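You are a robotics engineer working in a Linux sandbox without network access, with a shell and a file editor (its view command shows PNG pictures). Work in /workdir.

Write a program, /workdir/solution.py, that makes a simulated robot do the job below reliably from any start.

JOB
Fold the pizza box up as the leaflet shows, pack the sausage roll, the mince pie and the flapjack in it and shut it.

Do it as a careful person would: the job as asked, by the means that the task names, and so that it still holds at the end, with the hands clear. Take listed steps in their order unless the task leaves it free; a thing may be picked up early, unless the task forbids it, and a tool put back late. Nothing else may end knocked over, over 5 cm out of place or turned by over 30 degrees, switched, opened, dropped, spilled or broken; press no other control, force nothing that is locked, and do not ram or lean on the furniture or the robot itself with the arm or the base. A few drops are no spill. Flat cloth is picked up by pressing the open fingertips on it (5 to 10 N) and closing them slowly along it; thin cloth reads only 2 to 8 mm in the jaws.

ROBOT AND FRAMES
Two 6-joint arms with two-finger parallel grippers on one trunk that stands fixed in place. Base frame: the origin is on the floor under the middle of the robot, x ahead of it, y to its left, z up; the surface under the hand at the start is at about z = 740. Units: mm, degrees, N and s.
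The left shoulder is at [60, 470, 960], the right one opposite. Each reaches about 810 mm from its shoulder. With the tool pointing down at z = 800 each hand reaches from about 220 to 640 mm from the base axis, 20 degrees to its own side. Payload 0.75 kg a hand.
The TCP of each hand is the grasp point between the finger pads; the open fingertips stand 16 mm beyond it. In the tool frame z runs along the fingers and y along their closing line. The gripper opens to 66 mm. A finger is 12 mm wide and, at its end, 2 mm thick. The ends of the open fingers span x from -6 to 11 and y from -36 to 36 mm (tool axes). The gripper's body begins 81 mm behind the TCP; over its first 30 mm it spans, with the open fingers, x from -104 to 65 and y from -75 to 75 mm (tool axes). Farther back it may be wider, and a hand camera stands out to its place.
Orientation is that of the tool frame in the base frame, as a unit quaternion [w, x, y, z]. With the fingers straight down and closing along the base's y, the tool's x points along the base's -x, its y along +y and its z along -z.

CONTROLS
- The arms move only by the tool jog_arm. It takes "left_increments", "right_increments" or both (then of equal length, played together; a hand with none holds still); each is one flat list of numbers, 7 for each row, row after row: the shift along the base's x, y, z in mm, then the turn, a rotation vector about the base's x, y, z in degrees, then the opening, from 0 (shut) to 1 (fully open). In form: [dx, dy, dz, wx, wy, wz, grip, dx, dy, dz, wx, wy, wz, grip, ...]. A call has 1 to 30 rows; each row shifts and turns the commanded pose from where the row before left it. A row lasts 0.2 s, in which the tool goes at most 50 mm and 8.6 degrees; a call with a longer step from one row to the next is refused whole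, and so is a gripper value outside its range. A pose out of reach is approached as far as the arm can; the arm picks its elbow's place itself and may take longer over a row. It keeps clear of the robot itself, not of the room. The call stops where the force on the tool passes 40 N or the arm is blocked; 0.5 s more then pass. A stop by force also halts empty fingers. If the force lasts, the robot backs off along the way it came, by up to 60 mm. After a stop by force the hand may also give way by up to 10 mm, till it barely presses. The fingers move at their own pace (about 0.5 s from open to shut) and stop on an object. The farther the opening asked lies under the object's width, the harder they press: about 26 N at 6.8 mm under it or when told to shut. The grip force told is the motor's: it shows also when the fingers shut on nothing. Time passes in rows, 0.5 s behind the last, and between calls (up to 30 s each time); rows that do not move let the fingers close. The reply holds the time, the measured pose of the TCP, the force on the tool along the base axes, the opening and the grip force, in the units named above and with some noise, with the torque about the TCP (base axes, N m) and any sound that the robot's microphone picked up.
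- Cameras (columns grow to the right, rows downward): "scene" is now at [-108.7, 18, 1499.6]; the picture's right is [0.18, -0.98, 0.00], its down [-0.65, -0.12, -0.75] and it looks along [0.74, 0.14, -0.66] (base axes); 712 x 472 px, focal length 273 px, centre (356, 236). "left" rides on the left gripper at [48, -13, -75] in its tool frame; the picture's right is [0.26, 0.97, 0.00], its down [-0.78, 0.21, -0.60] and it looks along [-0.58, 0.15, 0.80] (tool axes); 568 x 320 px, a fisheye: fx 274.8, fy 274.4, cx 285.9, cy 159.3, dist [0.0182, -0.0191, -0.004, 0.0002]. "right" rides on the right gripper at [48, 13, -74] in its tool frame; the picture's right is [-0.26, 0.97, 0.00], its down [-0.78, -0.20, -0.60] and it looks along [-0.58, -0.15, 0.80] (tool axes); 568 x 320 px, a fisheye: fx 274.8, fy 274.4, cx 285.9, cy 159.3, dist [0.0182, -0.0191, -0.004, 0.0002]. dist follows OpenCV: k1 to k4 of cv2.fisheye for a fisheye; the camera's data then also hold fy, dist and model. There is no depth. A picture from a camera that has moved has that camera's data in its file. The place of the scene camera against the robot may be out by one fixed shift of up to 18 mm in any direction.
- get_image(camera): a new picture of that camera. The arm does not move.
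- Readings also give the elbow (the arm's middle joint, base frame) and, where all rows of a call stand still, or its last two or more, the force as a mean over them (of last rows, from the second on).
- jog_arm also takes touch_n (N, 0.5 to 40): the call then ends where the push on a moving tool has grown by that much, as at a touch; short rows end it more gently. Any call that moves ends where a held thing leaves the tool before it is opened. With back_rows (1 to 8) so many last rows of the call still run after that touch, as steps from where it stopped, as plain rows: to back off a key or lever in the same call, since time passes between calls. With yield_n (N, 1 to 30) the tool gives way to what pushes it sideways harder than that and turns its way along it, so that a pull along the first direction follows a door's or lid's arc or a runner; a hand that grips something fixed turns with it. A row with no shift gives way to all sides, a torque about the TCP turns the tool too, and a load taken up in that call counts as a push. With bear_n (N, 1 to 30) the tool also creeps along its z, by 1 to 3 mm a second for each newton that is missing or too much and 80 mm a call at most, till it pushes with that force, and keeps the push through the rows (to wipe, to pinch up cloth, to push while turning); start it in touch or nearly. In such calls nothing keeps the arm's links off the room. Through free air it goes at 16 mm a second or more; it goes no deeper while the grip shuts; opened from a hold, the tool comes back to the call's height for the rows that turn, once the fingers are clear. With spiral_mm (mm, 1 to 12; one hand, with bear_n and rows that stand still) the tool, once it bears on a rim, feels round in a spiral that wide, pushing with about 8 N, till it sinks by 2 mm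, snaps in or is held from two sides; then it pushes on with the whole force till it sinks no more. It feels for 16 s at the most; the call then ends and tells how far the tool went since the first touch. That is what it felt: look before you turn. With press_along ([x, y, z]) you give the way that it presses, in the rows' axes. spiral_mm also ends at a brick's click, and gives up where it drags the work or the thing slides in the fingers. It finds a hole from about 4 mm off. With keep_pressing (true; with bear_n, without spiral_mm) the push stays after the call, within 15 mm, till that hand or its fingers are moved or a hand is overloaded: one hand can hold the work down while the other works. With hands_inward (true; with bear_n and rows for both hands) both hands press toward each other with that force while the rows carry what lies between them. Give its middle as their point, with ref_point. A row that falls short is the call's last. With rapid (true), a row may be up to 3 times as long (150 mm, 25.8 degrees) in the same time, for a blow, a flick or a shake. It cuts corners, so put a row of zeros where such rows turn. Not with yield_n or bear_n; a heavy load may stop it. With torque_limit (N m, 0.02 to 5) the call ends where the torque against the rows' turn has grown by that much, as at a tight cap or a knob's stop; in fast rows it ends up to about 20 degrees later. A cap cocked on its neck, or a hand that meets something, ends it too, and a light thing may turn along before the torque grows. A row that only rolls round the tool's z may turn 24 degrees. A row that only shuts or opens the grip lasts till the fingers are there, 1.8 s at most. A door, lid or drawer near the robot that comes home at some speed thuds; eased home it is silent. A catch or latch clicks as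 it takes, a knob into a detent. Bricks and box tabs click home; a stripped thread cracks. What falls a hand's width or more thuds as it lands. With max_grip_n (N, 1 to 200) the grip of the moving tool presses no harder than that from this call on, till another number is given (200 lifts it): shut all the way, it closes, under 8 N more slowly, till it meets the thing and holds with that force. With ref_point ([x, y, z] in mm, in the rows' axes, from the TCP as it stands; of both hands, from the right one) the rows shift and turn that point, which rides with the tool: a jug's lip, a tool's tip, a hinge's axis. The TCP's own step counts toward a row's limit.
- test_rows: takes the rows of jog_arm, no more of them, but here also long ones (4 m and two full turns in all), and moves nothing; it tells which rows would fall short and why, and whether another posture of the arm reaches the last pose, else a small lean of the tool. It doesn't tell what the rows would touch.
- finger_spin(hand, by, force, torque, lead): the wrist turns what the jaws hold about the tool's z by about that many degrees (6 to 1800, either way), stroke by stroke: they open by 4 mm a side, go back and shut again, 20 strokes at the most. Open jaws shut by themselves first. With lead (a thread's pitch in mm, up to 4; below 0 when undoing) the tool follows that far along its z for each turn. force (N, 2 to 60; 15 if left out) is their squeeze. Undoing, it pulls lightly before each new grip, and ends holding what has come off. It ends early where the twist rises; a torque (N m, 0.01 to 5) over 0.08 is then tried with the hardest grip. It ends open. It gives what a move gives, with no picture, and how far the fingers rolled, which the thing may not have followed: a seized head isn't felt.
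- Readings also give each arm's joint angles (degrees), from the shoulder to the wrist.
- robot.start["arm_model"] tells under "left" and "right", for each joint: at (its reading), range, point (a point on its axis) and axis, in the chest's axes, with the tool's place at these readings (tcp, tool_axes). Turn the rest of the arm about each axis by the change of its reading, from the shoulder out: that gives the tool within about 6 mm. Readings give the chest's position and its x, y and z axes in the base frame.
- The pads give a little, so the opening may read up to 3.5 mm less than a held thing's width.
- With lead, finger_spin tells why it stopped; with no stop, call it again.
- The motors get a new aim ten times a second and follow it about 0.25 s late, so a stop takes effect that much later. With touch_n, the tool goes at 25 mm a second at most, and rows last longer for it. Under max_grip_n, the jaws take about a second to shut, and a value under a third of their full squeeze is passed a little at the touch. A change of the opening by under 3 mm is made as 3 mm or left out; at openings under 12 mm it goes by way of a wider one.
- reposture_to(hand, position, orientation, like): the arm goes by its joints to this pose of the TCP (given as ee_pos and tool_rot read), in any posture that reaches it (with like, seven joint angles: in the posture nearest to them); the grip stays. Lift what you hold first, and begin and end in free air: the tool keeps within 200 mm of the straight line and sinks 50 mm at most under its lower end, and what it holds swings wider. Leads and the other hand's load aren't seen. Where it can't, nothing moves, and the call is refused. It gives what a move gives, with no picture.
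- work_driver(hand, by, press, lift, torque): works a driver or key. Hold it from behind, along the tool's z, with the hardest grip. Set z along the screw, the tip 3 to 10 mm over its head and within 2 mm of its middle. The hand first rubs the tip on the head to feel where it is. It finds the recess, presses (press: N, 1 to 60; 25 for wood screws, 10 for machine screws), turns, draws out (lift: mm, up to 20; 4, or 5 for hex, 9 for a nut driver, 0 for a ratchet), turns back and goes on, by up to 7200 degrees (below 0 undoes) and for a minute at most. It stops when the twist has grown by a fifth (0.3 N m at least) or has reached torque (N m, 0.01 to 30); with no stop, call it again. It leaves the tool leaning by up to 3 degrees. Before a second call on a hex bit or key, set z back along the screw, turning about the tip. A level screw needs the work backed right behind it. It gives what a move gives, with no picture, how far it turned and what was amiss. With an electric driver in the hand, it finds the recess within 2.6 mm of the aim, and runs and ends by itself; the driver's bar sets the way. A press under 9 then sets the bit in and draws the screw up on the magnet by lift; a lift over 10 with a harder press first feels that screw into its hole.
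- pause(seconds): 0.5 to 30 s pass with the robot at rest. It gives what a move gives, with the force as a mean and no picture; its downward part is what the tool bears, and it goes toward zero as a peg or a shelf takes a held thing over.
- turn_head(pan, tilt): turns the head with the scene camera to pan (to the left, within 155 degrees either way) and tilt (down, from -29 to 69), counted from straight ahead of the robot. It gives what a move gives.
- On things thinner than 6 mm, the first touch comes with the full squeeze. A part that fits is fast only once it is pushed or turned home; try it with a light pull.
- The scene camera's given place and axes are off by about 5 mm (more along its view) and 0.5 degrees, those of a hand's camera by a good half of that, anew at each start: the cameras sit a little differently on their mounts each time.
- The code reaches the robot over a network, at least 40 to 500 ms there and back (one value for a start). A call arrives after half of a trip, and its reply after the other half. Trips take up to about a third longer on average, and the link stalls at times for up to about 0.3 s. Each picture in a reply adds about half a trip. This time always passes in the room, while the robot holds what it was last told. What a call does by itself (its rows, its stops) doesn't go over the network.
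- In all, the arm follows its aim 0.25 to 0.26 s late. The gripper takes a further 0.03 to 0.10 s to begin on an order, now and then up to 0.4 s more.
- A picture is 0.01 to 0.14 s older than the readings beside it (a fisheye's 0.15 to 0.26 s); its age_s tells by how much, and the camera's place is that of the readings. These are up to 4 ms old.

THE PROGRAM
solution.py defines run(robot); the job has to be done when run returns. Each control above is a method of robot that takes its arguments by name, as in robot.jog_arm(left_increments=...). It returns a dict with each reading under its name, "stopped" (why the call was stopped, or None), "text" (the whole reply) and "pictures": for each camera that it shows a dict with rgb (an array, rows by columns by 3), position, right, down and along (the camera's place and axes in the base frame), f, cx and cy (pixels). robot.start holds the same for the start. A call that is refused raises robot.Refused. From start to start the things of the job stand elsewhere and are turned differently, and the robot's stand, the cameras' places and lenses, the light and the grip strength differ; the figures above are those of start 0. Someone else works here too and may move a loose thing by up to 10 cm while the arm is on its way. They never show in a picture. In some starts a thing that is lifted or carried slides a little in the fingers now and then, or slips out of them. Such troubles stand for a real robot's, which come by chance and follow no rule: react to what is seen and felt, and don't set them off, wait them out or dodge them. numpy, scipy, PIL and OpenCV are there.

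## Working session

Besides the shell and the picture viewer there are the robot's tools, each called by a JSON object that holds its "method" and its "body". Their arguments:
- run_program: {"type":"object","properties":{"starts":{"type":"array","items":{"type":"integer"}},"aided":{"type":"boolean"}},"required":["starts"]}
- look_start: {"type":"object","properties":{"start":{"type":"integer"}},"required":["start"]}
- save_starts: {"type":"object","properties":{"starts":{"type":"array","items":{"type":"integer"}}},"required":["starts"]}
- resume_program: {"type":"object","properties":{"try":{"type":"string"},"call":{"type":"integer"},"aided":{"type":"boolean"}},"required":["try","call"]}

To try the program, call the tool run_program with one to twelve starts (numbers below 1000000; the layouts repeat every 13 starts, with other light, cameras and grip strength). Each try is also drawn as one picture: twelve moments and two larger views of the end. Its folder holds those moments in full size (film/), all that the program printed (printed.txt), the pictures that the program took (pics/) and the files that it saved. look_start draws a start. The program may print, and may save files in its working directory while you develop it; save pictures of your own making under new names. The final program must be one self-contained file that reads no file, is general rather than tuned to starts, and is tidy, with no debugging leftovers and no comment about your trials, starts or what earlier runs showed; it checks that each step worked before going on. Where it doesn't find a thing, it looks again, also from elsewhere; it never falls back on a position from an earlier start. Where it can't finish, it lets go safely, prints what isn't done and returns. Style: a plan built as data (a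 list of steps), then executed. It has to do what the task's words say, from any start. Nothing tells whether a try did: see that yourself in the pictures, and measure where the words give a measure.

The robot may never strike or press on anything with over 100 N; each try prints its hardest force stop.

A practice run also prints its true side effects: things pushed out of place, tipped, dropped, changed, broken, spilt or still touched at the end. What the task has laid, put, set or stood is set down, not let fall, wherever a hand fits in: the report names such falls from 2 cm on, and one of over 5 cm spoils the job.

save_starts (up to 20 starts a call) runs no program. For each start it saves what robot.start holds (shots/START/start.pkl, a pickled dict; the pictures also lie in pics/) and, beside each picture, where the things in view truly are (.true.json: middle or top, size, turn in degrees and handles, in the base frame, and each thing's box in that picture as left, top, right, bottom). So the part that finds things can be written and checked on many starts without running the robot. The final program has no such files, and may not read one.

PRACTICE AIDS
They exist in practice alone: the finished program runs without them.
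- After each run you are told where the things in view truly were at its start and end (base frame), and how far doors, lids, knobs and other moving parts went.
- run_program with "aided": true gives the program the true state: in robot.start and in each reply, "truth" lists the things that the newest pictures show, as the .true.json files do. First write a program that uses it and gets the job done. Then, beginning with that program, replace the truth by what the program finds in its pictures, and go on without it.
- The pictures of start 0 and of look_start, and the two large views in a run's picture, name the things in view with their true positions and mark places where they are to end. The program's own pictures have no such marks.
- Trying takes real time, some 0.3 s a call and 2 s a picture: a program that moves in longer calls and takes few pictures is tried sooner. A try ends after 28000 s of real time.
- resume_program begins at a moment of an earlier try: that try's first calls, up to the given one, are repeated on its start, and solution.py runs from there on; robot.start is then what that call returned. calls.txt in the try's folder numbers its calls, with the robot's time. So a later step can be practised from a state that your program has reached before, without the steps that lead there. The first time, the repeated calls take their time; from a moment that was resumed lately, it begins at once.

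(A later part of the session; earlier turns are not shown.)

```bash
cd /workdir; sed -n 1,330p dev/prim.py
```

```text
def drag(b,h,u,v,R,d):
    b.land(h,(u,v,6),R,20,12);d=vec(*d,0)
    b.go(**{h:[P(F=unit(d)*6-12*Z,n=2),P(vec(u,v,6)+d,n=6),P(F=(0,0,-12),n=2),P(F=O,n=2),P(vec(u,v,80)+d)]});b.refresh()
def share(b,h,out):
    F=vec(*b.last[h+'_force']);T=vec(*b.last[h+'_ft_torque'])-np.cross(.016*b.arm[h].true()[1][:,2],F)
    return -T@np.cross(b.B@out,Z)/(.033*max(F[2],10))
def low(R): return 6*abs(R[2,0])
def crack(b,h,edge,out,R0,N=16,top=35):
    "edge: point on the flap's edge; out: outward direction; R: level tool with the closing line along out"
    ax=np.cross(out,Z);r=-4.5;mid=vec(*edge)-out*28+Z*(2.5+low(R0))
    b.land(h,mid,rot(ax,r)@R0,66,12);b.go(**{h:P(F=(0,0,-22),n=2)});sh=[share(b,h,out)]
    while sh[-1]<.6 and r<3:
        r+=.7;b.go(**{h:P(R=rot(ax,r)@R0)});sh.append(share(b,h,out))
    R=rot(ax,r)@R0;print('level',r,np.round(sh,1))
    b.go(**{h:[P(mid-out*3,w=40,F=(0,0,-24)),P(n=4)]},max_grip_n=N,tag='pinch')
    w=b.last[h+'_width'];piv=mid-out*33
    b.go(**{h:[P(piv+rot(ax,a)@out*w/2,rot(ax,a)@R) for a in range(5,top+1,5)]},tag='roll')
    b.go(**{h:[P(w=66,F=(0,0,-8),n=2),P(F=O,n=2),P(mid+out*10+60*Z,R)]},max_grip_n=200);print(b.angles());b.refresh()
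def side(b,s,holds=1):
    h='right';v=-45;out=s*X;name='left side' if s>0 else 'right side'
    for _ in range(3):
        if b.now(name)<8: crack(b,h,(s*126.4,v,0),out,tool(90,10 if s<0 else 25))
    b.land('left',(-s*20,55,6),tool(-80,40),20,20)
    nrm=lambda a:-out*cs(a)[1]+Z*cs(a)[0];R=tool(90,15 if s<0 else 30,18*s)
    def arc(a,r,f=0): return P(at(out*(81.4+r*cs(a)[0])+vec(0,v,1.5+r*cs(a)[1])-2*nrm(a),R,out),R,66,f*nrm(a))
    T=lambda r,z:at(out*(81.4+r)+vec(0,v,z+low(R)),R,out)
    print('dz',b.land(h,T(54,0),R,66,5))
    b.go(right=[P(F=O),P(T(54,4),n=2),P(T(44,4),n=2),P(T(31,5),n=2)],tag='under')
    A=np.arange(17,151,7);f=lambda a:min(1,(a-10)/35)*8
    b.go(right=[arc(a,30,f(a)) for a in A],left=[P(F=(s*f(a)*cs(a)[1]*.8,0,-20)) for a in A],tag='crease')
    for _ in range(holds): b.call('pause',seconds=30);print(b.angles())
    A=np.arange(140,50,-10);g=lambda a:max(0,7-(150-a)/9)
    b.go(right=[arc(a,30,g(a)) for a in A]+[arc(55,40),arc(75,110)],left=[P(F=(s*g(a)*cs(a)[1]*.8,0,-20)) for a in A]+[P(F=O,n=2),P((0,120,110))]);print('   back',b.angles());b.refresh()
def home(b):
    b.sync('right',(-20,-200,180),tool(80,10));b.sync('left',(0,200,180),tool(-80,30))
def check(b,h,tip,R):
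    "print the joint solution for a box-frame pose"
    Rw=b.B@R;q=ik(h,b.c+b.B@vec(*tip)-16*Rw[:,2],Rw);return q
def sweep(b,h,p,out,R,L,hold_h,hold_tip,hold_R,top=150,holds=1,r=None,F=8,start=17,tag='crease'):
    "p: point of the hinge; L: width of the flap"
    p=vec(*p);r=r or L-15
    b.land(hold_h,hold_tip,hold_R,20,20)
    nrm=lambda a:-out*cs(a)[1]+Z*cs(a)[0]
    def arc(a,r,f=0): return P(at(p+r*(out*cs(a)[0]+Z*cs(a)[1])+1.5*Z-2*nrm(a),R,out),R,66,f*nrm(a))
    T=lambda r,z:at(p+out*r+Z*(z+low(R)),R,out)
    b.land(h,T(L+9,0),R,66,5)
    b.go(**{h:[P(F=O),P(T(L+9,4),n=2),P(T(L-1,4),n=2),P(T(r+1,5),n=2)]},tag='under')
    A=np.arange(start,top+1,7);f=lambda a:min(1,(a-10)/35)*F
    b.go(**{h:[arc(a,r,f(a)) for a in A],hold_h:[P(F=out*f(a)*cs(a)[1]*.8-20*Z) for a in A]},tag=tag)
    for _ in range(holds): b.call('pause',seconds=30)
    print(b.angles())
    A=np.arange(top-10,50,-10);g=lambda a:max(0,(F-1)*(1-(top-a)/63))
    b.go(**{h:[arc(a,r,g(a)) for a in A]+[arc(55,L-5),arc(75,110)],hold_h:[P(F=out*g(a)*cs(a)[1]*.8-20*Z) for a in A]+[P(F=O,n=2),P(vec(*hold_tip)+100*Z-hold_R[:,2]*30)]});print('   back',b.angles());b.refresh()
def tilt(b,hg,tip,R,hp,ptip,Rp,p,out,top=45,F=3):
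    tip=vec(*tip);p=vec(*p)+1.5*Z;k=np.cross(out,Z)
    b.go(**{hg:[P(tip+70*Z,R,44,O),P(tip,n=3)]})
    if hp: b.land(hp,ptip,Rp,4,22)
    b.go(**{hg:[P(w=0),P(n=3)]},tag='grip')
    wp=lambda a,f:P(p+rot(k,-a)@(tip-p),rot(k,-a)@R,0,rot(k,-a)@Z*f)
    b.go(**{hg:[wp(a,F*min(1,a/15)) for a in range(5,top+1,5)]},tag='tilt')
    b.go(**{hg:[wp(a,0) for a in range(top-5,-1,-5)]+[P(w=44),P(n=2),P(tip+80*Z)]})
    if hp: b.go(**{hp:[P(F=O,n=2),P(vec(*ptip)+100*Z-Rp[:,2]*30)]})
    print('   back',b.angles());b.refresh()
def other(h): return 'left' if h=='right' else 'right'
def hold(b,h,u,v,F=20):
    R=tool(-80,40) if h=='left' else tool(80,35)
    b.land(h,(u,v,6),R,20,F);b.held=(h,vec(u,v,6),R)
def unhold(b):
    h,tip,R=b.held;b.go(**{h:[P(F=O,n=2),P(tip+100*Z-R[:,2]*40)]})
def ear(b,s,e,holds=1,N=20):
    "s: side (+1 far), e: end (+1 front)"
    h='left' if e>0 else 'right';R=tool(-90*e,19);inn=-s*X;out=e*Y;p0=vec(s*82.5,e*83.2,0)
    def W(p,q,z=20,f=O,w=66): return P(at(p0+inn*p+out*q+z*Z,R,inn,w),R,w,f)
    b.go(**{h:[W(-28,28,75),W(-28,28)]},tag='beside')
    b.go(**{h:[W(0,28,f=inn*2),W(18,24,f=inn*1.5-out)]},step=12,tag='60')
    b.go(**{h:[W(30,10,f=-out*2),W(32,-10,f=-out*2),W(33,-27,f=-out-inn)]},step=12,tag='140')
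    b.go(**{h:[P(w=0,F=O),P(n=4)]},max_grip_n=N,tag='pinch')
    for _ in range(holds): b.call('pause',seconds=30)
    b.go(**{h:[P(w=66),P(n=2),W(33,-27,85)]},max_grip_n=200,tag='off')
def ear(b,s,e,holds=1,N=20):
    "s: side (+1 far), e: end (+1 front)"
    h='left' if e>0 else 'right';R=tool(-90*e,22);R1=tool(-90*e,22,-15*s*e);inn=-s*X;out=e*Y;p0=vec(s*82.5,e*83.2,0);r=42 if e>0 else 38
    def W(p,q,z=14,f=O,w=66): return P(at(p0+inn*p+out*q+z*Z,R,inn,w),R,w,f)
    def V(p,q,z=10,f=O,w=40): return P(at(p0+inn*p+out*q+z*Z,R1,-inn,w),R1,w,f)
    def arc(a,f):
        c,sn=cs(a);k=2+5*abs(sn);return V(r*sn-k*c,r*c+k*sn,f=(inn*c-out*sn)*f)
    b.go(**{h:[V(-24,r,75),V(-24,r)]},tag='beside')
    b.go(**{h:[arc(a,2) for a in range(-10,61,10)]},step=12,tag='60')
    b.go(**{h:[arc(a,2) for a in range(70,126,11)]},step=12,tag='125')
    b.go(**{h:[arc(a,0) for a in (100,80,60)]+[V(30,55),V(30,55,65),W(34,58,65),W(34,58)]},tag='again')
    b.go(**{h:[W(34,25,f=-out),W(34,0,f=-out*2),W(34,-24,f=-out-inn)]},step=12,tag='140')
    b.go(**{h:[P(w=0,F=O),P(n=4)]},max_grip_n=N,tag='pinch')
    for _ in range(holds): b.call('pause',seconds=30)
    b.go(**{h:[P(w=66),P(n=2),W(34,-14),W(34,10,85)]},max_grip_n=200,tag='off')
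def ear(b,s,e,holds=1,top=122):
    "s: side (+1 far), e: end (+1 front)"
    h='left' if e>0 else 'right';R1=tool(-90*e,25 if s<0 else 32,-12*s*e);inn=-s*X;out=e*Y;p0=vec(s*82.5,e*83.2,0);r=42 if e>0 else 38
    def V(p,q,z=10,f=O,w=40): return P(at(p0+inn*p+out*q+z*Z,R1,-inn,w),R1,w,f)
    def arc(a,f):
        c,sn=cs(a);k=2+5*abs(sn);return V(r*sn-k*c,r*c+k*sn,f=(inn*c-out*sn)*f)
    b.go(**{h:[V(-24,r+10,62),V(-24,r)]+[arc(a,2) for a in list(range(-10,111,10))+[top]]},step=20,tag='ear')
    for _ in range(holds): b.call('pause',seconds=30)
    b.go(**{h:[arc(a,0) for a in (100,80,60)]+[V(30,55),V(30,55,62),V(-25,-15,62),V(-25,-15,30),V(-8,-15,30),V(2,-15,30,inn*1.5),P(n=2)]},step=20,tag='tap')
    b.go(**{h:[V(-20,-15,30),V(-20,5,70)]},tag='off')
def front1(b):
    tilt(b,'right',(-82,-45,20),tool(90,30),'left',(0,84,5),tool(-70,30),(0,86.6,0),Y,40)
    h='left';R=tool(0,10,-18);p=vec(0,86.6,0);out=Y;r=80;L=95
    hold(b,'right',0,-30)
    nrm=lambda a:-out*cs(a)[1]+Z*cs(a)[0]
    def arc(a,r,f=0): return P(at(p+r*(out*cs(a)[0]+Z*cs(a)[1])+1.5*Z-2*nrm(a),R,out),R,66,f*nrm(a))
    b.go(left=[P(arc(0,L+15).tip+70*Z,R,66),arc(4,L+15),arc(6,r+4)],tag='under')
    b.go(left=[arc(a,r,min(3,a/15)) for a in range(10,96,5)],tag='up')
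    b.go(left=[arc(a,r) for a in (80,65,50,40)]+[arc(40,L+15),arc(60,L+40)],tag='off')
def front2(b):
    def A(v,z,roll,w,f=O):
        R=tool(0,10,roll);return P(at((0,v,z),R,-Y,w),R,w,f)
    def E(a,f=0): c,s=cs(a);return A(86.6+95*c+5,1.5+95*s-15,-25,50,vec(0,-s,c)*f)
    def C(c,roll,w,f=7):
        co,si=cs(c);hc,hs=cs(c/2);return A(86.6-6.6*hs-28*si+2.5*co,46.6+6.6*hc+28*co+2.5*si,roll,w,-f*vec(0,co,si))
    b.go(left=[A(185,110,-25,50),A(175,50,-25,50)]+[E(a,2.5) for a in range(45,91,5)],tag='90')
    b.go(left=[C(c,-25,50,min(7,3+c/8)) for c in range(0,46,9)],tag='c45')
    b.go(left=[C(c,-25,46) for c in range(54,91,9)],tag='c90');b.pic('right')
    b.go(left=[C(100,-20,44),C(110,-12,42),C(120,-5,38),C(130,0,34,4)],tag='c130')
    b.go(left=[P((0,83.3,22),tool(0,10),0,O,n=4),P(n=3)],tag='pinch');b.pic('right')
    b.go(left=[P(w=44),P(n=2),P((0,90,110))],tag='off')
def front2(b,fw,c0):
    def G(fw,c,roll,w,f=O,r=28,back=0):
        d=lambda a:vec(0,*cs(a));H=vec(0,86.6,1.5)+45.1*d(fw)+6.6*d(fw+c*.6);n=d(fw+c-90)
        tip=H+r*d(fw+c)+2.5*n if fw+c>=96 else H+43*d(fw+c)+vec(0,5,-15)
        R=tool(0,10,roll);return P(at(tip+back*n,R,-Y,w),R,w,-f*n if np.isscalar(f) else f)
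    s=G(fw,c0,-25,50,back=20)
    b.go(left=[P(s.tip+50*Z,s.R,50),s]+[G(a,c0,-25,50,2.5) for a in np.linspace(fw,90,9)],tag='90')
    b.go(left=[G(90,c,-25,50-c/22,min(7,3+c/8)) for c in np.arange(c0,95,9)],tag='c90')
    b.go(left=[G(90,100,-20,44,7),G(90,110,-12,42,7),G(90,120,-5,38,7),G(90,130,0,36,(0,0,-8))],tag='c130')
    b.go(left=[P((0,76,18),tool(0,10),30,(0,0,-8),n=3),P((0,78,14),w=26,F=(0,0,-5),n=3)],tag='low')
    b.go(left=[P((0,80,12),tool(0,10),0,O,n=4),P(n=3)],tag='pinch')
    b.go(left=P(n=10),tag='wait')
    for r in (-5,-10,-15,0,8,0): b.go(left=[P(R=tool(0,10,r),n=3)],tag='roll%d'%r)
    b.pic('right')
    b.go(left=[P(w=44,F=O),P(n=2),P((0,85,110))],tag='off')
def hold(b,h,u,v,F=20,lean=None,w=20):
    R=tool(-80,lean or 40) if h=='left' else tool(80,lean or 35)
    b.land(h,(u,v,6),R,w,F);b.held=(h,vec(u,v,6),R)
def dd(a): c,s=cs(a);return vec(0,-c,s)
def nn(a): c,s=cs(a);return vec(0,s,c)
BACK=vec(0,-86.6,1.5)
def frame(z,y): return np.c_[np.cross(y,z),y,z]
def raise_lid(b,holds=1):
    R=tool(0,10,25);out=-Y
    def arc(a,r,f=0): return P(at(BACK+r*dd(a)-2*nn(a),R,out),R,66,f*nn(a))
    a0=b.now('back wall')
    if a0<7: raise SystemExit('lid not up')
    b.go(right=[P(arc(0,265).tip+90*Z,R,66),arc(a0-6,265),arc(a0-5,236)],tag='under')
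    b.go(right=[arc(a,222,1) for a in range(15,96,5)],tag='up')
    for _ in range(holds): b.call('pause',seconds=30)
    b.go(right=[arc(a,222) for a in (85,75,65,55,45,35)]+[arc(35,275),arc(50,290)],tag='off')
def wing_pose(s,bw,psi,phi,g=15,along=120,r=22):
    H=BACK+45.1*dd(bw);e=s*X*cs(phi)[0]+nn(psi)*cs(phi)[1];m=-s*X*cs(phi)[1]+nn(psi)*cs(phi)[0]
    z=-cs(g)[0]*dd(psi)-cs(g)[1]*e;R=frame(z,m)
    if R[:,0]@e>0: R=frame(z,-m)
    return H+along*dd(psi)+s*77*X+r*e,R
def wing(b,s,top=110,holds=0):
    bw=b.now('back wall');psi=bw+b.now('lid');W=lambda phi,w,back=0:(lambda p,R:P(p-back*R[:,2],R,w,O))(*wing_pose(s,bw,psi,phi))
    b.go(right=[W(60,66,80),W(40,66,60),W(40,66)],tag='at');b.go(right=[P(w=0),P(n=2)],tag='grip')
    b.go(right=[W(a,0) for a in range(50,top+1,10)],tag='turn')
    for _ in range(holds): b.call('pause',seconds=30)
    b.go(right=[W(a,0) for a in (top-15,top-30,60)]+[P(w=40),P(n=2),W(60,40,70)],tag='off')
def flap_pose(bw,psi,phi,lean=20,r=14):
    return BACK+45.1*dd(bw)+162.3*dd(psi)+r*dd(psi+phi),tool(0,lean,90-psi-phi)
def flap(b,top=110,holds=0):
    bw=b.now('back wall');psi=bw+b.now('lid');W=lambda phi,w,back=0,low=0:(lambda p,R:P(p-back*R[:,2],R,w,O))(*flap_pose(bw-low,psi-low,phi))
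    b.go(right=[W(0,66,60),W(0,66)],tag='at');b.go(right=[P(w=0),P(n=2)],tag='grip')
    b.go(right=[W(a,0,0,a/8) for a in range(10,top+1,10)],tag='turn')
    for _ in range(holds): b.call('pause',seconds=30)
    b.go(right=[W(a,0) for a in (top-25,60)]+[P(w=40),P(n=2),W(60,40,70)],tag='off')
FRONT=vec(0,83.3,14);RF=tool(0,10)
def grip_front(b):
    b.go(left=[P(FRONT+70*Z,RF,40,O),P(FRONT),P(w=0),P(n=2),P(F=(0,0,-10),n=2)],tag='front')
def free_front(b): b.go(left=[P(F=O),P(w=40),P(n=2),P(FRONT+90*Z)])
def raise_lid(b,holds=1):
    R=tool(0,10,25);out=-Y;p=vec(0,88,0)
    def arc(a,r,f=0): return P(at(BACK+r*dd(a)-2*nn(a),R,out),R,66,f*nn(a))
    Q=lambda a:P(p+rot(X,-a)@(FRONT-p),rot(X,-a)@RF,0,(0,0,-3),n=3)
    b.go(left=Q(12),right=[P(arc(0,280).tip+100*Z,R,66)],tag='tipped')
    b.go(right=[arc(7,275),arc(8,238)],tag='under')
    b.go(left=[Q(0),P(F=(0,0,-10))],right=[arc(8,232,0),P(n=3)],tag='lowered')
    b.go(right=[arc(a,222,1) for a in range(15,96,5)],tag='up')
    for _ in range(holds): b.call('pause',seconds=30)
    b.go(right=[arc(a,222) for a in (85,75,65,55,45,35)]+[arc(35,275),arc(50,290)],tag='off')
def ear(b,s,e,holds=1,top=130,F=3):
    "s: side (+1 far), e: end (+1 front)"
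    h='left' if e>0 else 'right';R1=tool(-90*e,25 if s<0 else 32,-12*s*e);inn=-s*X;out=e*Y;p0=vec(s*82.5,e*83.2,0);r=42 if e>0 else 38
    def V(p,q,z=10,f=O,w=40): return P(at(p0+inn*p+out*q+z*Z,R1,-inn,w),R1,w,f)
    def arc(a,f):
        c,sn=cs(a);k=2+5*abs(sn);return V(r*sn-k*c,r*c+k*sn,f=(inn*c-out*sn)*f)
    b.go(**{h:[V(-24,r+10,62),V(-24,r)]+[arc(a,2) for a in range(-10,111,10)]+[arc(top,F)]},step=20,tag='ear')
    for _ in range(holds): b.call('pause',seconds=30);print('    ',b.angles())
    b.go(**{h:[arc(a,0) for a in (110,100,90,80,70)]+[V(35,45),V(35,55,62)]},step=20,tag='off')
    if e>0: b.go(**{h:[V(-25,-25,62),V(-25,-25,30),V(-8,-25,30),V(2,-25,30,inn*1.5),P(n=2),V(-15,-25,30),V(-15,-25,70)]},step=20,tag='tap')
def ear(b,s,e,holds=1,top=130,F=3):
    "s: side (+1 far), e: end (+1 front)"
    h='left' if e>0 else 'right';R1=tool(-90*e,25 if s<0 else 32,-12*s*e);inn=-s*X;out=e*Y;p0=vec(s*82.5,e*83.2,0);r=42 if e>0 else 38
    def V(p,q,z=10,f=O,w=40,n=1): return P(at(p0+inn*p+out*q+z*Z,R1,-inn,w),R1,w,f,n)
    def arc(a,f):
        c,sn=cs(a);k=2+5*abs(sn);return V(r*sn-k*c,r*c+k*sn,f=(inn*c-out*sn)*f)
    b.go(**{h:[V(-28,r+10,66),P(n=2),V(-28,r,n=3)]},tag='beside')
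    b.go(**{h:[arc(a,2) for a in range(-10,111,10)]+[arc(top,F)]},step=20,tag='ear')
    for _ in range(holds): b.call('pause',seconds=30);print('    ',b.angles())
    b.go(**{h:[arc(a,0) for a in (110,100,90,80,70)]+[V(35,45),V(35,55,62)]},step=20,tag='off')
    if e>0: b.go(**{h:[V(-25,-25,62),V(-25,-25,30),V(-8,-25,30),V(2,-25,30,inn*1.5),P(n=2),V(-15,-25,30),V(-15,-25,70)]},step=20,tag='tap')
def carry(b,to):
    "move the tray by its front wall, held in the left hand"
    d=b.B.T@(vec(*to,740)-b.c)
    b.go(left=[P(F=O),P(FRONT+d,b.B.T@RF,n=6),P(n=2)],tag='carried');b.refresh();b.go(left=P(FRONT,RF,F=(0,0,-10),n=3))
LID=vec(0,-86.6,46.6)
def lid_axes(e): c,s=cs(e);return vec(0,c,s),vec(0,-s,c)
def wing_hold(s,e,w,kappa,F=O,u=45,L=115,rho=38,lift=0):
    d,o=lid_axes(e);y=s*X*cs(rho)[0]-o*cs(rho)[1];z=(-o*cs(rho)[0]-s*X*cs(rho)[1])*cs(kappa)[0]-d*cs(kappa)[1]
    R=frame(z,y)
    if R[:,0]@d*s>0: R=frame(z,-y)
    return P(LID+L*d+(1.5+lift)*o+s*u*X+y*w/2,R,w,F)
def carry(b,to,th=0):
    "move the tray by its front wall, held in the left hand"
    d=b.B.T@(vec(*to,740)-b.c);t=th-b.th
    b.go(left=[P(F=O)]+[P(d*k+rot(Z,t*k)@FRONT,rot(Z,t*k)@RF) for k in np.arange(1,11)/10]+[P(n=2)],tag='carried');b.refresh();b.go(left=P(FRONT,RF,F=(0,0,-10),n=3))
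def raise_lid(b):
    p=vec(0,88,0);T=lambda a,x:p+rot(X,-a)@(x-p)
    Q=lambda a,n=3:P(T(a,FRONT),rot(X,-a)@RF,0,(0,0,-3),n=n)
    def G(psi,phi,w,back=0,up=0,pull=0):
        t,R=flap_pose(psi,psi,phi,10,16);return P(t-back*R[:,2]+up*Z,R,w,pull*dd(psi))
    b.go(left=Q(10),right=G(0,35,66,60,70),tag='tipped')
    b.go(right=[G(0,35,66,60,15),P(n=2),G(0,35,66,0,40),P(n=2)],tag='at')
    b.go(right=[P(w=0),P(n=2)],tag='grip')
    b.go(left=Q(0,6),right=P(G(0,35,0,0,5).tip,n=6),tag='lowered')
    R=tool(-90,30)
    b.go(left=[P(F=O,w=40),P(n=2),P(FRONT+80*Z),P((0,-110,90),R,66),P(n=2),P((0,-150,10),n=4)],tag='behind')
    b.go(left=[P((0,-74,9),F=(0,4,0),n=8),P((0,-74,6),F=(0,4,-20),n=4)],right=[P(F=(0,-4,0),n=8),P(F=O,n=4)],tag='pulled')
    b.go(right=[G(a,np.interp(a,(0,30,90),(35,15,0)),0,pull=min(3,a/5)) for a in range(4,69,4)],tag='68')
    b.go(left=[P(F=O,n=3),P(vec(0,-74,6)-70*R[:,2],n=5)],right=G(68,5,0,pull=-2),tag='out')
    hold_in(b,0,12,20,32)
    b.go(right=[G(a,0,0,pull=3) for a in range(72,97,4)],tag='96')
    b.go(right=[G(a,5,0) for a in range(88,47,-8)]+[P(w=66),P(n=2),G(48,5,66,70)],tag='off')
def wing(b,s,top=115,holds=0):
    bw=b.now('back wall');psi=bw+b.now('lid');W=lambda phi,w,back=0:(lambda p,R:P(p-back*R[:,2],R,w,O))(*wing_pose(s,bw,psi,phi,22))
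    b.go(right=[W(60,66,90),W(40,66,60),P(n=2),W(40,66)],tag='at');b.go(right=[P(w=0),P(n=2)],tag='grip')
    b.go(right=[W(a,0) for a in np.linspace(50,top,8)],tag='turn')
    for _ in range(holds): b.call('pause',seconds=30)
    b.go(right=[W(a,0) for a in (top-15,top-30,60)]+[P(w=40),P(n=2),W(60,40,80)],tag='off')
def close_lid(b):
    K=lambda e:np.interp(e,(25,60,90,135),(15,22,35,60))
    push=lambda e,f:-lid_axes(e)[1]*f
    e0=180-lid_state(b)[1]
    H=lambda e,F=O,lift=0:wing_hold(1,e,66,K(e),F,lift=lift)
    s=H(e0,lift=50);b.go(right=[P(s.tip+120*Z,s.R,66),s,P(n=2)],tag='behind')
    b.go(right=[H(e,push(e,2)-Z*np.interp(e,(68,100),(1.5,0))) for e in np.arange(e0,67,-6)],tag='68')
    free_front(b)
    N=lambda e,w,F=O,lift=0:wing_hold(-1,e,w,K(e)+15,F,lift=lift)
    s=N(68,66,lift=30);b.go(left=[P((-60,90,220)),P(s.tip+40*Z-30*X,s.R,66),s,P(n=2),N(68,66)],tag='beside')
    Fw=lambda s,e,f:push(e,1.2)-Z*.5-s*X*f
    both=lambda e,w,f:(N(e,w,Fw(-1,e,f)),wing_hold(1,e,w,K(e),Fw(1,e,f)))
    def run(seq,tag): l,r=zip(*[both(*x) for x in seq]);b.go(left=list(l),right=list(r),tag=tag)
    run([(62,w,(66-w)/28*5) for w in np.linspace(64,38,7)]+[(62,38,5)]*2,'squeeze');b.pic('scene')
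    run([(e,38,5) for e in range(59,40,-3)],'41')
    run([(e,38,5) for e in range(38,25,-3)],'26')
    run([(26,w,(66-w)/28*5) for w in np.linspace(40,66,5)],'open');b.pic('scene')
    b.go(left=N(26,66,lift=60),right=wing_hold(1,26,66,K(26),lift=60),tag='free')
    b.call('pause',seconds=3);print(b.angles())
def hold_in(b,u,v,F=22,lean=12):
    R=tool(-90,lean);b.go(left=P((u,v,90),R,44,O));dz=b.land('left',(u,v,5),R,44,F);b.held=('left',vec(u,v,5),R);print('hold dz %.1f'%dz)
def unhold(b):
    h,tip,R=b.held;b.go(**{h:[P(F=O,n=2),P(tip+70*Z-R[:,2]*30)]})
def raise_lid(b):
    R=tool(0,10,25);out=-Y;p=vec(0,88,0)
    def arc(a,r,f=0): return P(at(BACK+r*dd(a)-2*nn(a),R,out),R,66,f*nn(a))
    Q=lambda a:P(p+rot(X,-a)@(FRONT-p),rot(X,-a)@RF,0,(0,0,-3),n=3)
    b.go(left=Q(12),right=[P(arc(0,280).tip+100*Z,R,66)],tag='tipped')
    b.go(right=[arc(7,275),arc(8,222)],tag='under')
    b.go(left=[Q(0),P(F=(0,0,-15))],right=[arc(8,218,0),P(n=3)],tag='lowered')
    b.go(right=[arc(a,np.interp(a,(15,95),(218,222)),1) for a in range(15,96,5)],tag='up')
    b.go(right=[arc(a,222) for a in (85,75,65,55,45,35)]+[arc(35,285),arc(40,300)],tag='off')
def wall_up(b,holds=1):
    bw,l=33,12
    def T(bw,l,L,f=0,back=0):
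        psi=bw+l;return P(BACK+45.1*dd(bw)+L*dd(psi)-(3+back)*nn(psi),tool(0,10,np.clip(133-psi,42,85)),0,f*nn(psi))
    b.go(right=[P(T(bw,l,230,0,60).tip,tool(0,10,60),0),T(bw,l,200,0,35),T(bw,l,115,0,25)],tag='behind')
    b.go(right=[T(45,20,105,1),T(55,32,95,1.5)],tag='mid')
    b.go(right=[T(65,30,60,2.5),T(78,25,25,4),T(88,15,0,6),P((0,-89,38),F=(0,9,0),n=3)],left=[P(F=(0,-1,-15),n=2),P(F=(0,-4,-15),n=4)],step=15,tag='wall')
    for _ in range(holds): b.call('pause',seconds=30)
    b.go(right=[T(85,15,10,3),T(72,15,50,1),T(60,15,95),T(47,12,115,0,25),T(47,12,200,0,35),P(T(47,12,240,0,50).tip,tool(0,10,50))],left=P(F=(0,0,-12),n=4),tag='off')

def lid_state(b):
    "back wall and lid angles from where the flap or the wings are"
    t=b.truth;n=t['pizza box']['t'];f=lambda k:t.get('pizza box '+k,{}).get('t')==n
    if f('back wall') and f('lid'): return b.now('back wall'),b.now('lid')
    for k in ('lid','back wall'):
        if not f(k): print('   stale',k)
    return b.now('back wall'),b.now('lid')
def lid_state(b):
    "back wall angle and lid direction from whatever the truth lists"
    for cam in ('right','scene','left'):
        r=b.call('get_image',camera=cam);t={x['name'][10:]:x for x in r['truth']};L=lambda p:b.B.T@(vec(*p)-b.c)
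        bw=t['back wall']['now'] if 'back wall' in t else None
        if bw is None and 'lid' in t: p=L(t['lid']['pivot'])-BACK;bw=np.degrees(np.arctan2(p[2],-p[1]))
        if 'lid' in t and bw is not None: return bw,bw+t['lid']['now']
        if 'lid flap' in t:
            p=L(t['lid flap']['pivot'])-BACK;r=np.hypot(p[1],p[2]);a=np.degrees(np.arctan2(p[2],-p[1]))
            if bw is None: bw=b.now('back wall')
            p=p-45.1*dd(bw);return bw,np.degrees(np.arctan2(p[2],-p[1]))
    print('   stale lid');return b.now('back wall'),b.now('back wall')+b.now('lid')
def wing(b,s,top=115,holds=0):
    bw,psi=lid_state(b);W=lambda phi,w,back=0:(lambda p,R:P(p-back*R[:,2],R,w,O))(*wing_pose(s,bw,psi,phi,22))
    b.go(right=[W(60,66,90),W(40,66,60),P(n=2),W(40,66)]);b.go(right=[P(w=0),P(n=2)],tag='grip %.0f %.0f'%(bw,psi))
    b.go(right=[W(a,0) for a in np.linspace(50,top,8)],tag='turn')
    for _ in range(holds): b.call('pause',seconds=30)
    b.go(right=[W(a,0) for a in (top-15,top-30,60)]+[P(w=40),P(n=2),W(60,40,80)],tag='off')
def flap(b,top=110,holds=0):
    bw,psi=lid_state(b);W=lambda phi,w,back=0,low=0:(lambda p,R:P(p-back*R[:,2],R,w,O))(*flap_pose(bw-low,psi-low,phi))
    b.go(right=[W(0,66,60),W(0,66)]);b.go(right=[P(w=0),P(n=2)],tag='grip %.0f %.0f'%(bw,psi))
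    b.go(right=[W(a,0,0,a/8*(psi-30)/15) for a in range(10,top+1,10)],tag='turn')
    for _ in range(holds): b.call('pause',seconds=30)
    b.go(right=[W(top-25,0,0,psi-40),W(60,0,0,5)]+[P(w=40),P(n=2),W(60,40,70)],tag='off')
def lid_state(b):
    "back wall angle and lid direction from whatever the truth lists"
    l=b.now('lid') if 'pizza box lid' in b.truth else 2
    for cam in ('right','scene','left'):
        r=b.call('get_image',camera=cam);t={x['name'][10:]:x for x in r['truth']};L=lambda p:b.B.T@(vec(*p)-b.c)-BACK
        if 'lid' in t:
            p=L(t['lid']['pivot']);l=t['lid']['now'];q=L(t['lid']['centre']);a=np.degrees(np.arctan2(q[2],-q[1]))-l*.64;return a,a+l
        if 'lid flap' in t:
            p=L(t['lid flap']['pivot']);a=np.degrees(np.arctan2(p[2],-p[1]))-l*.78;return a,a+l
```

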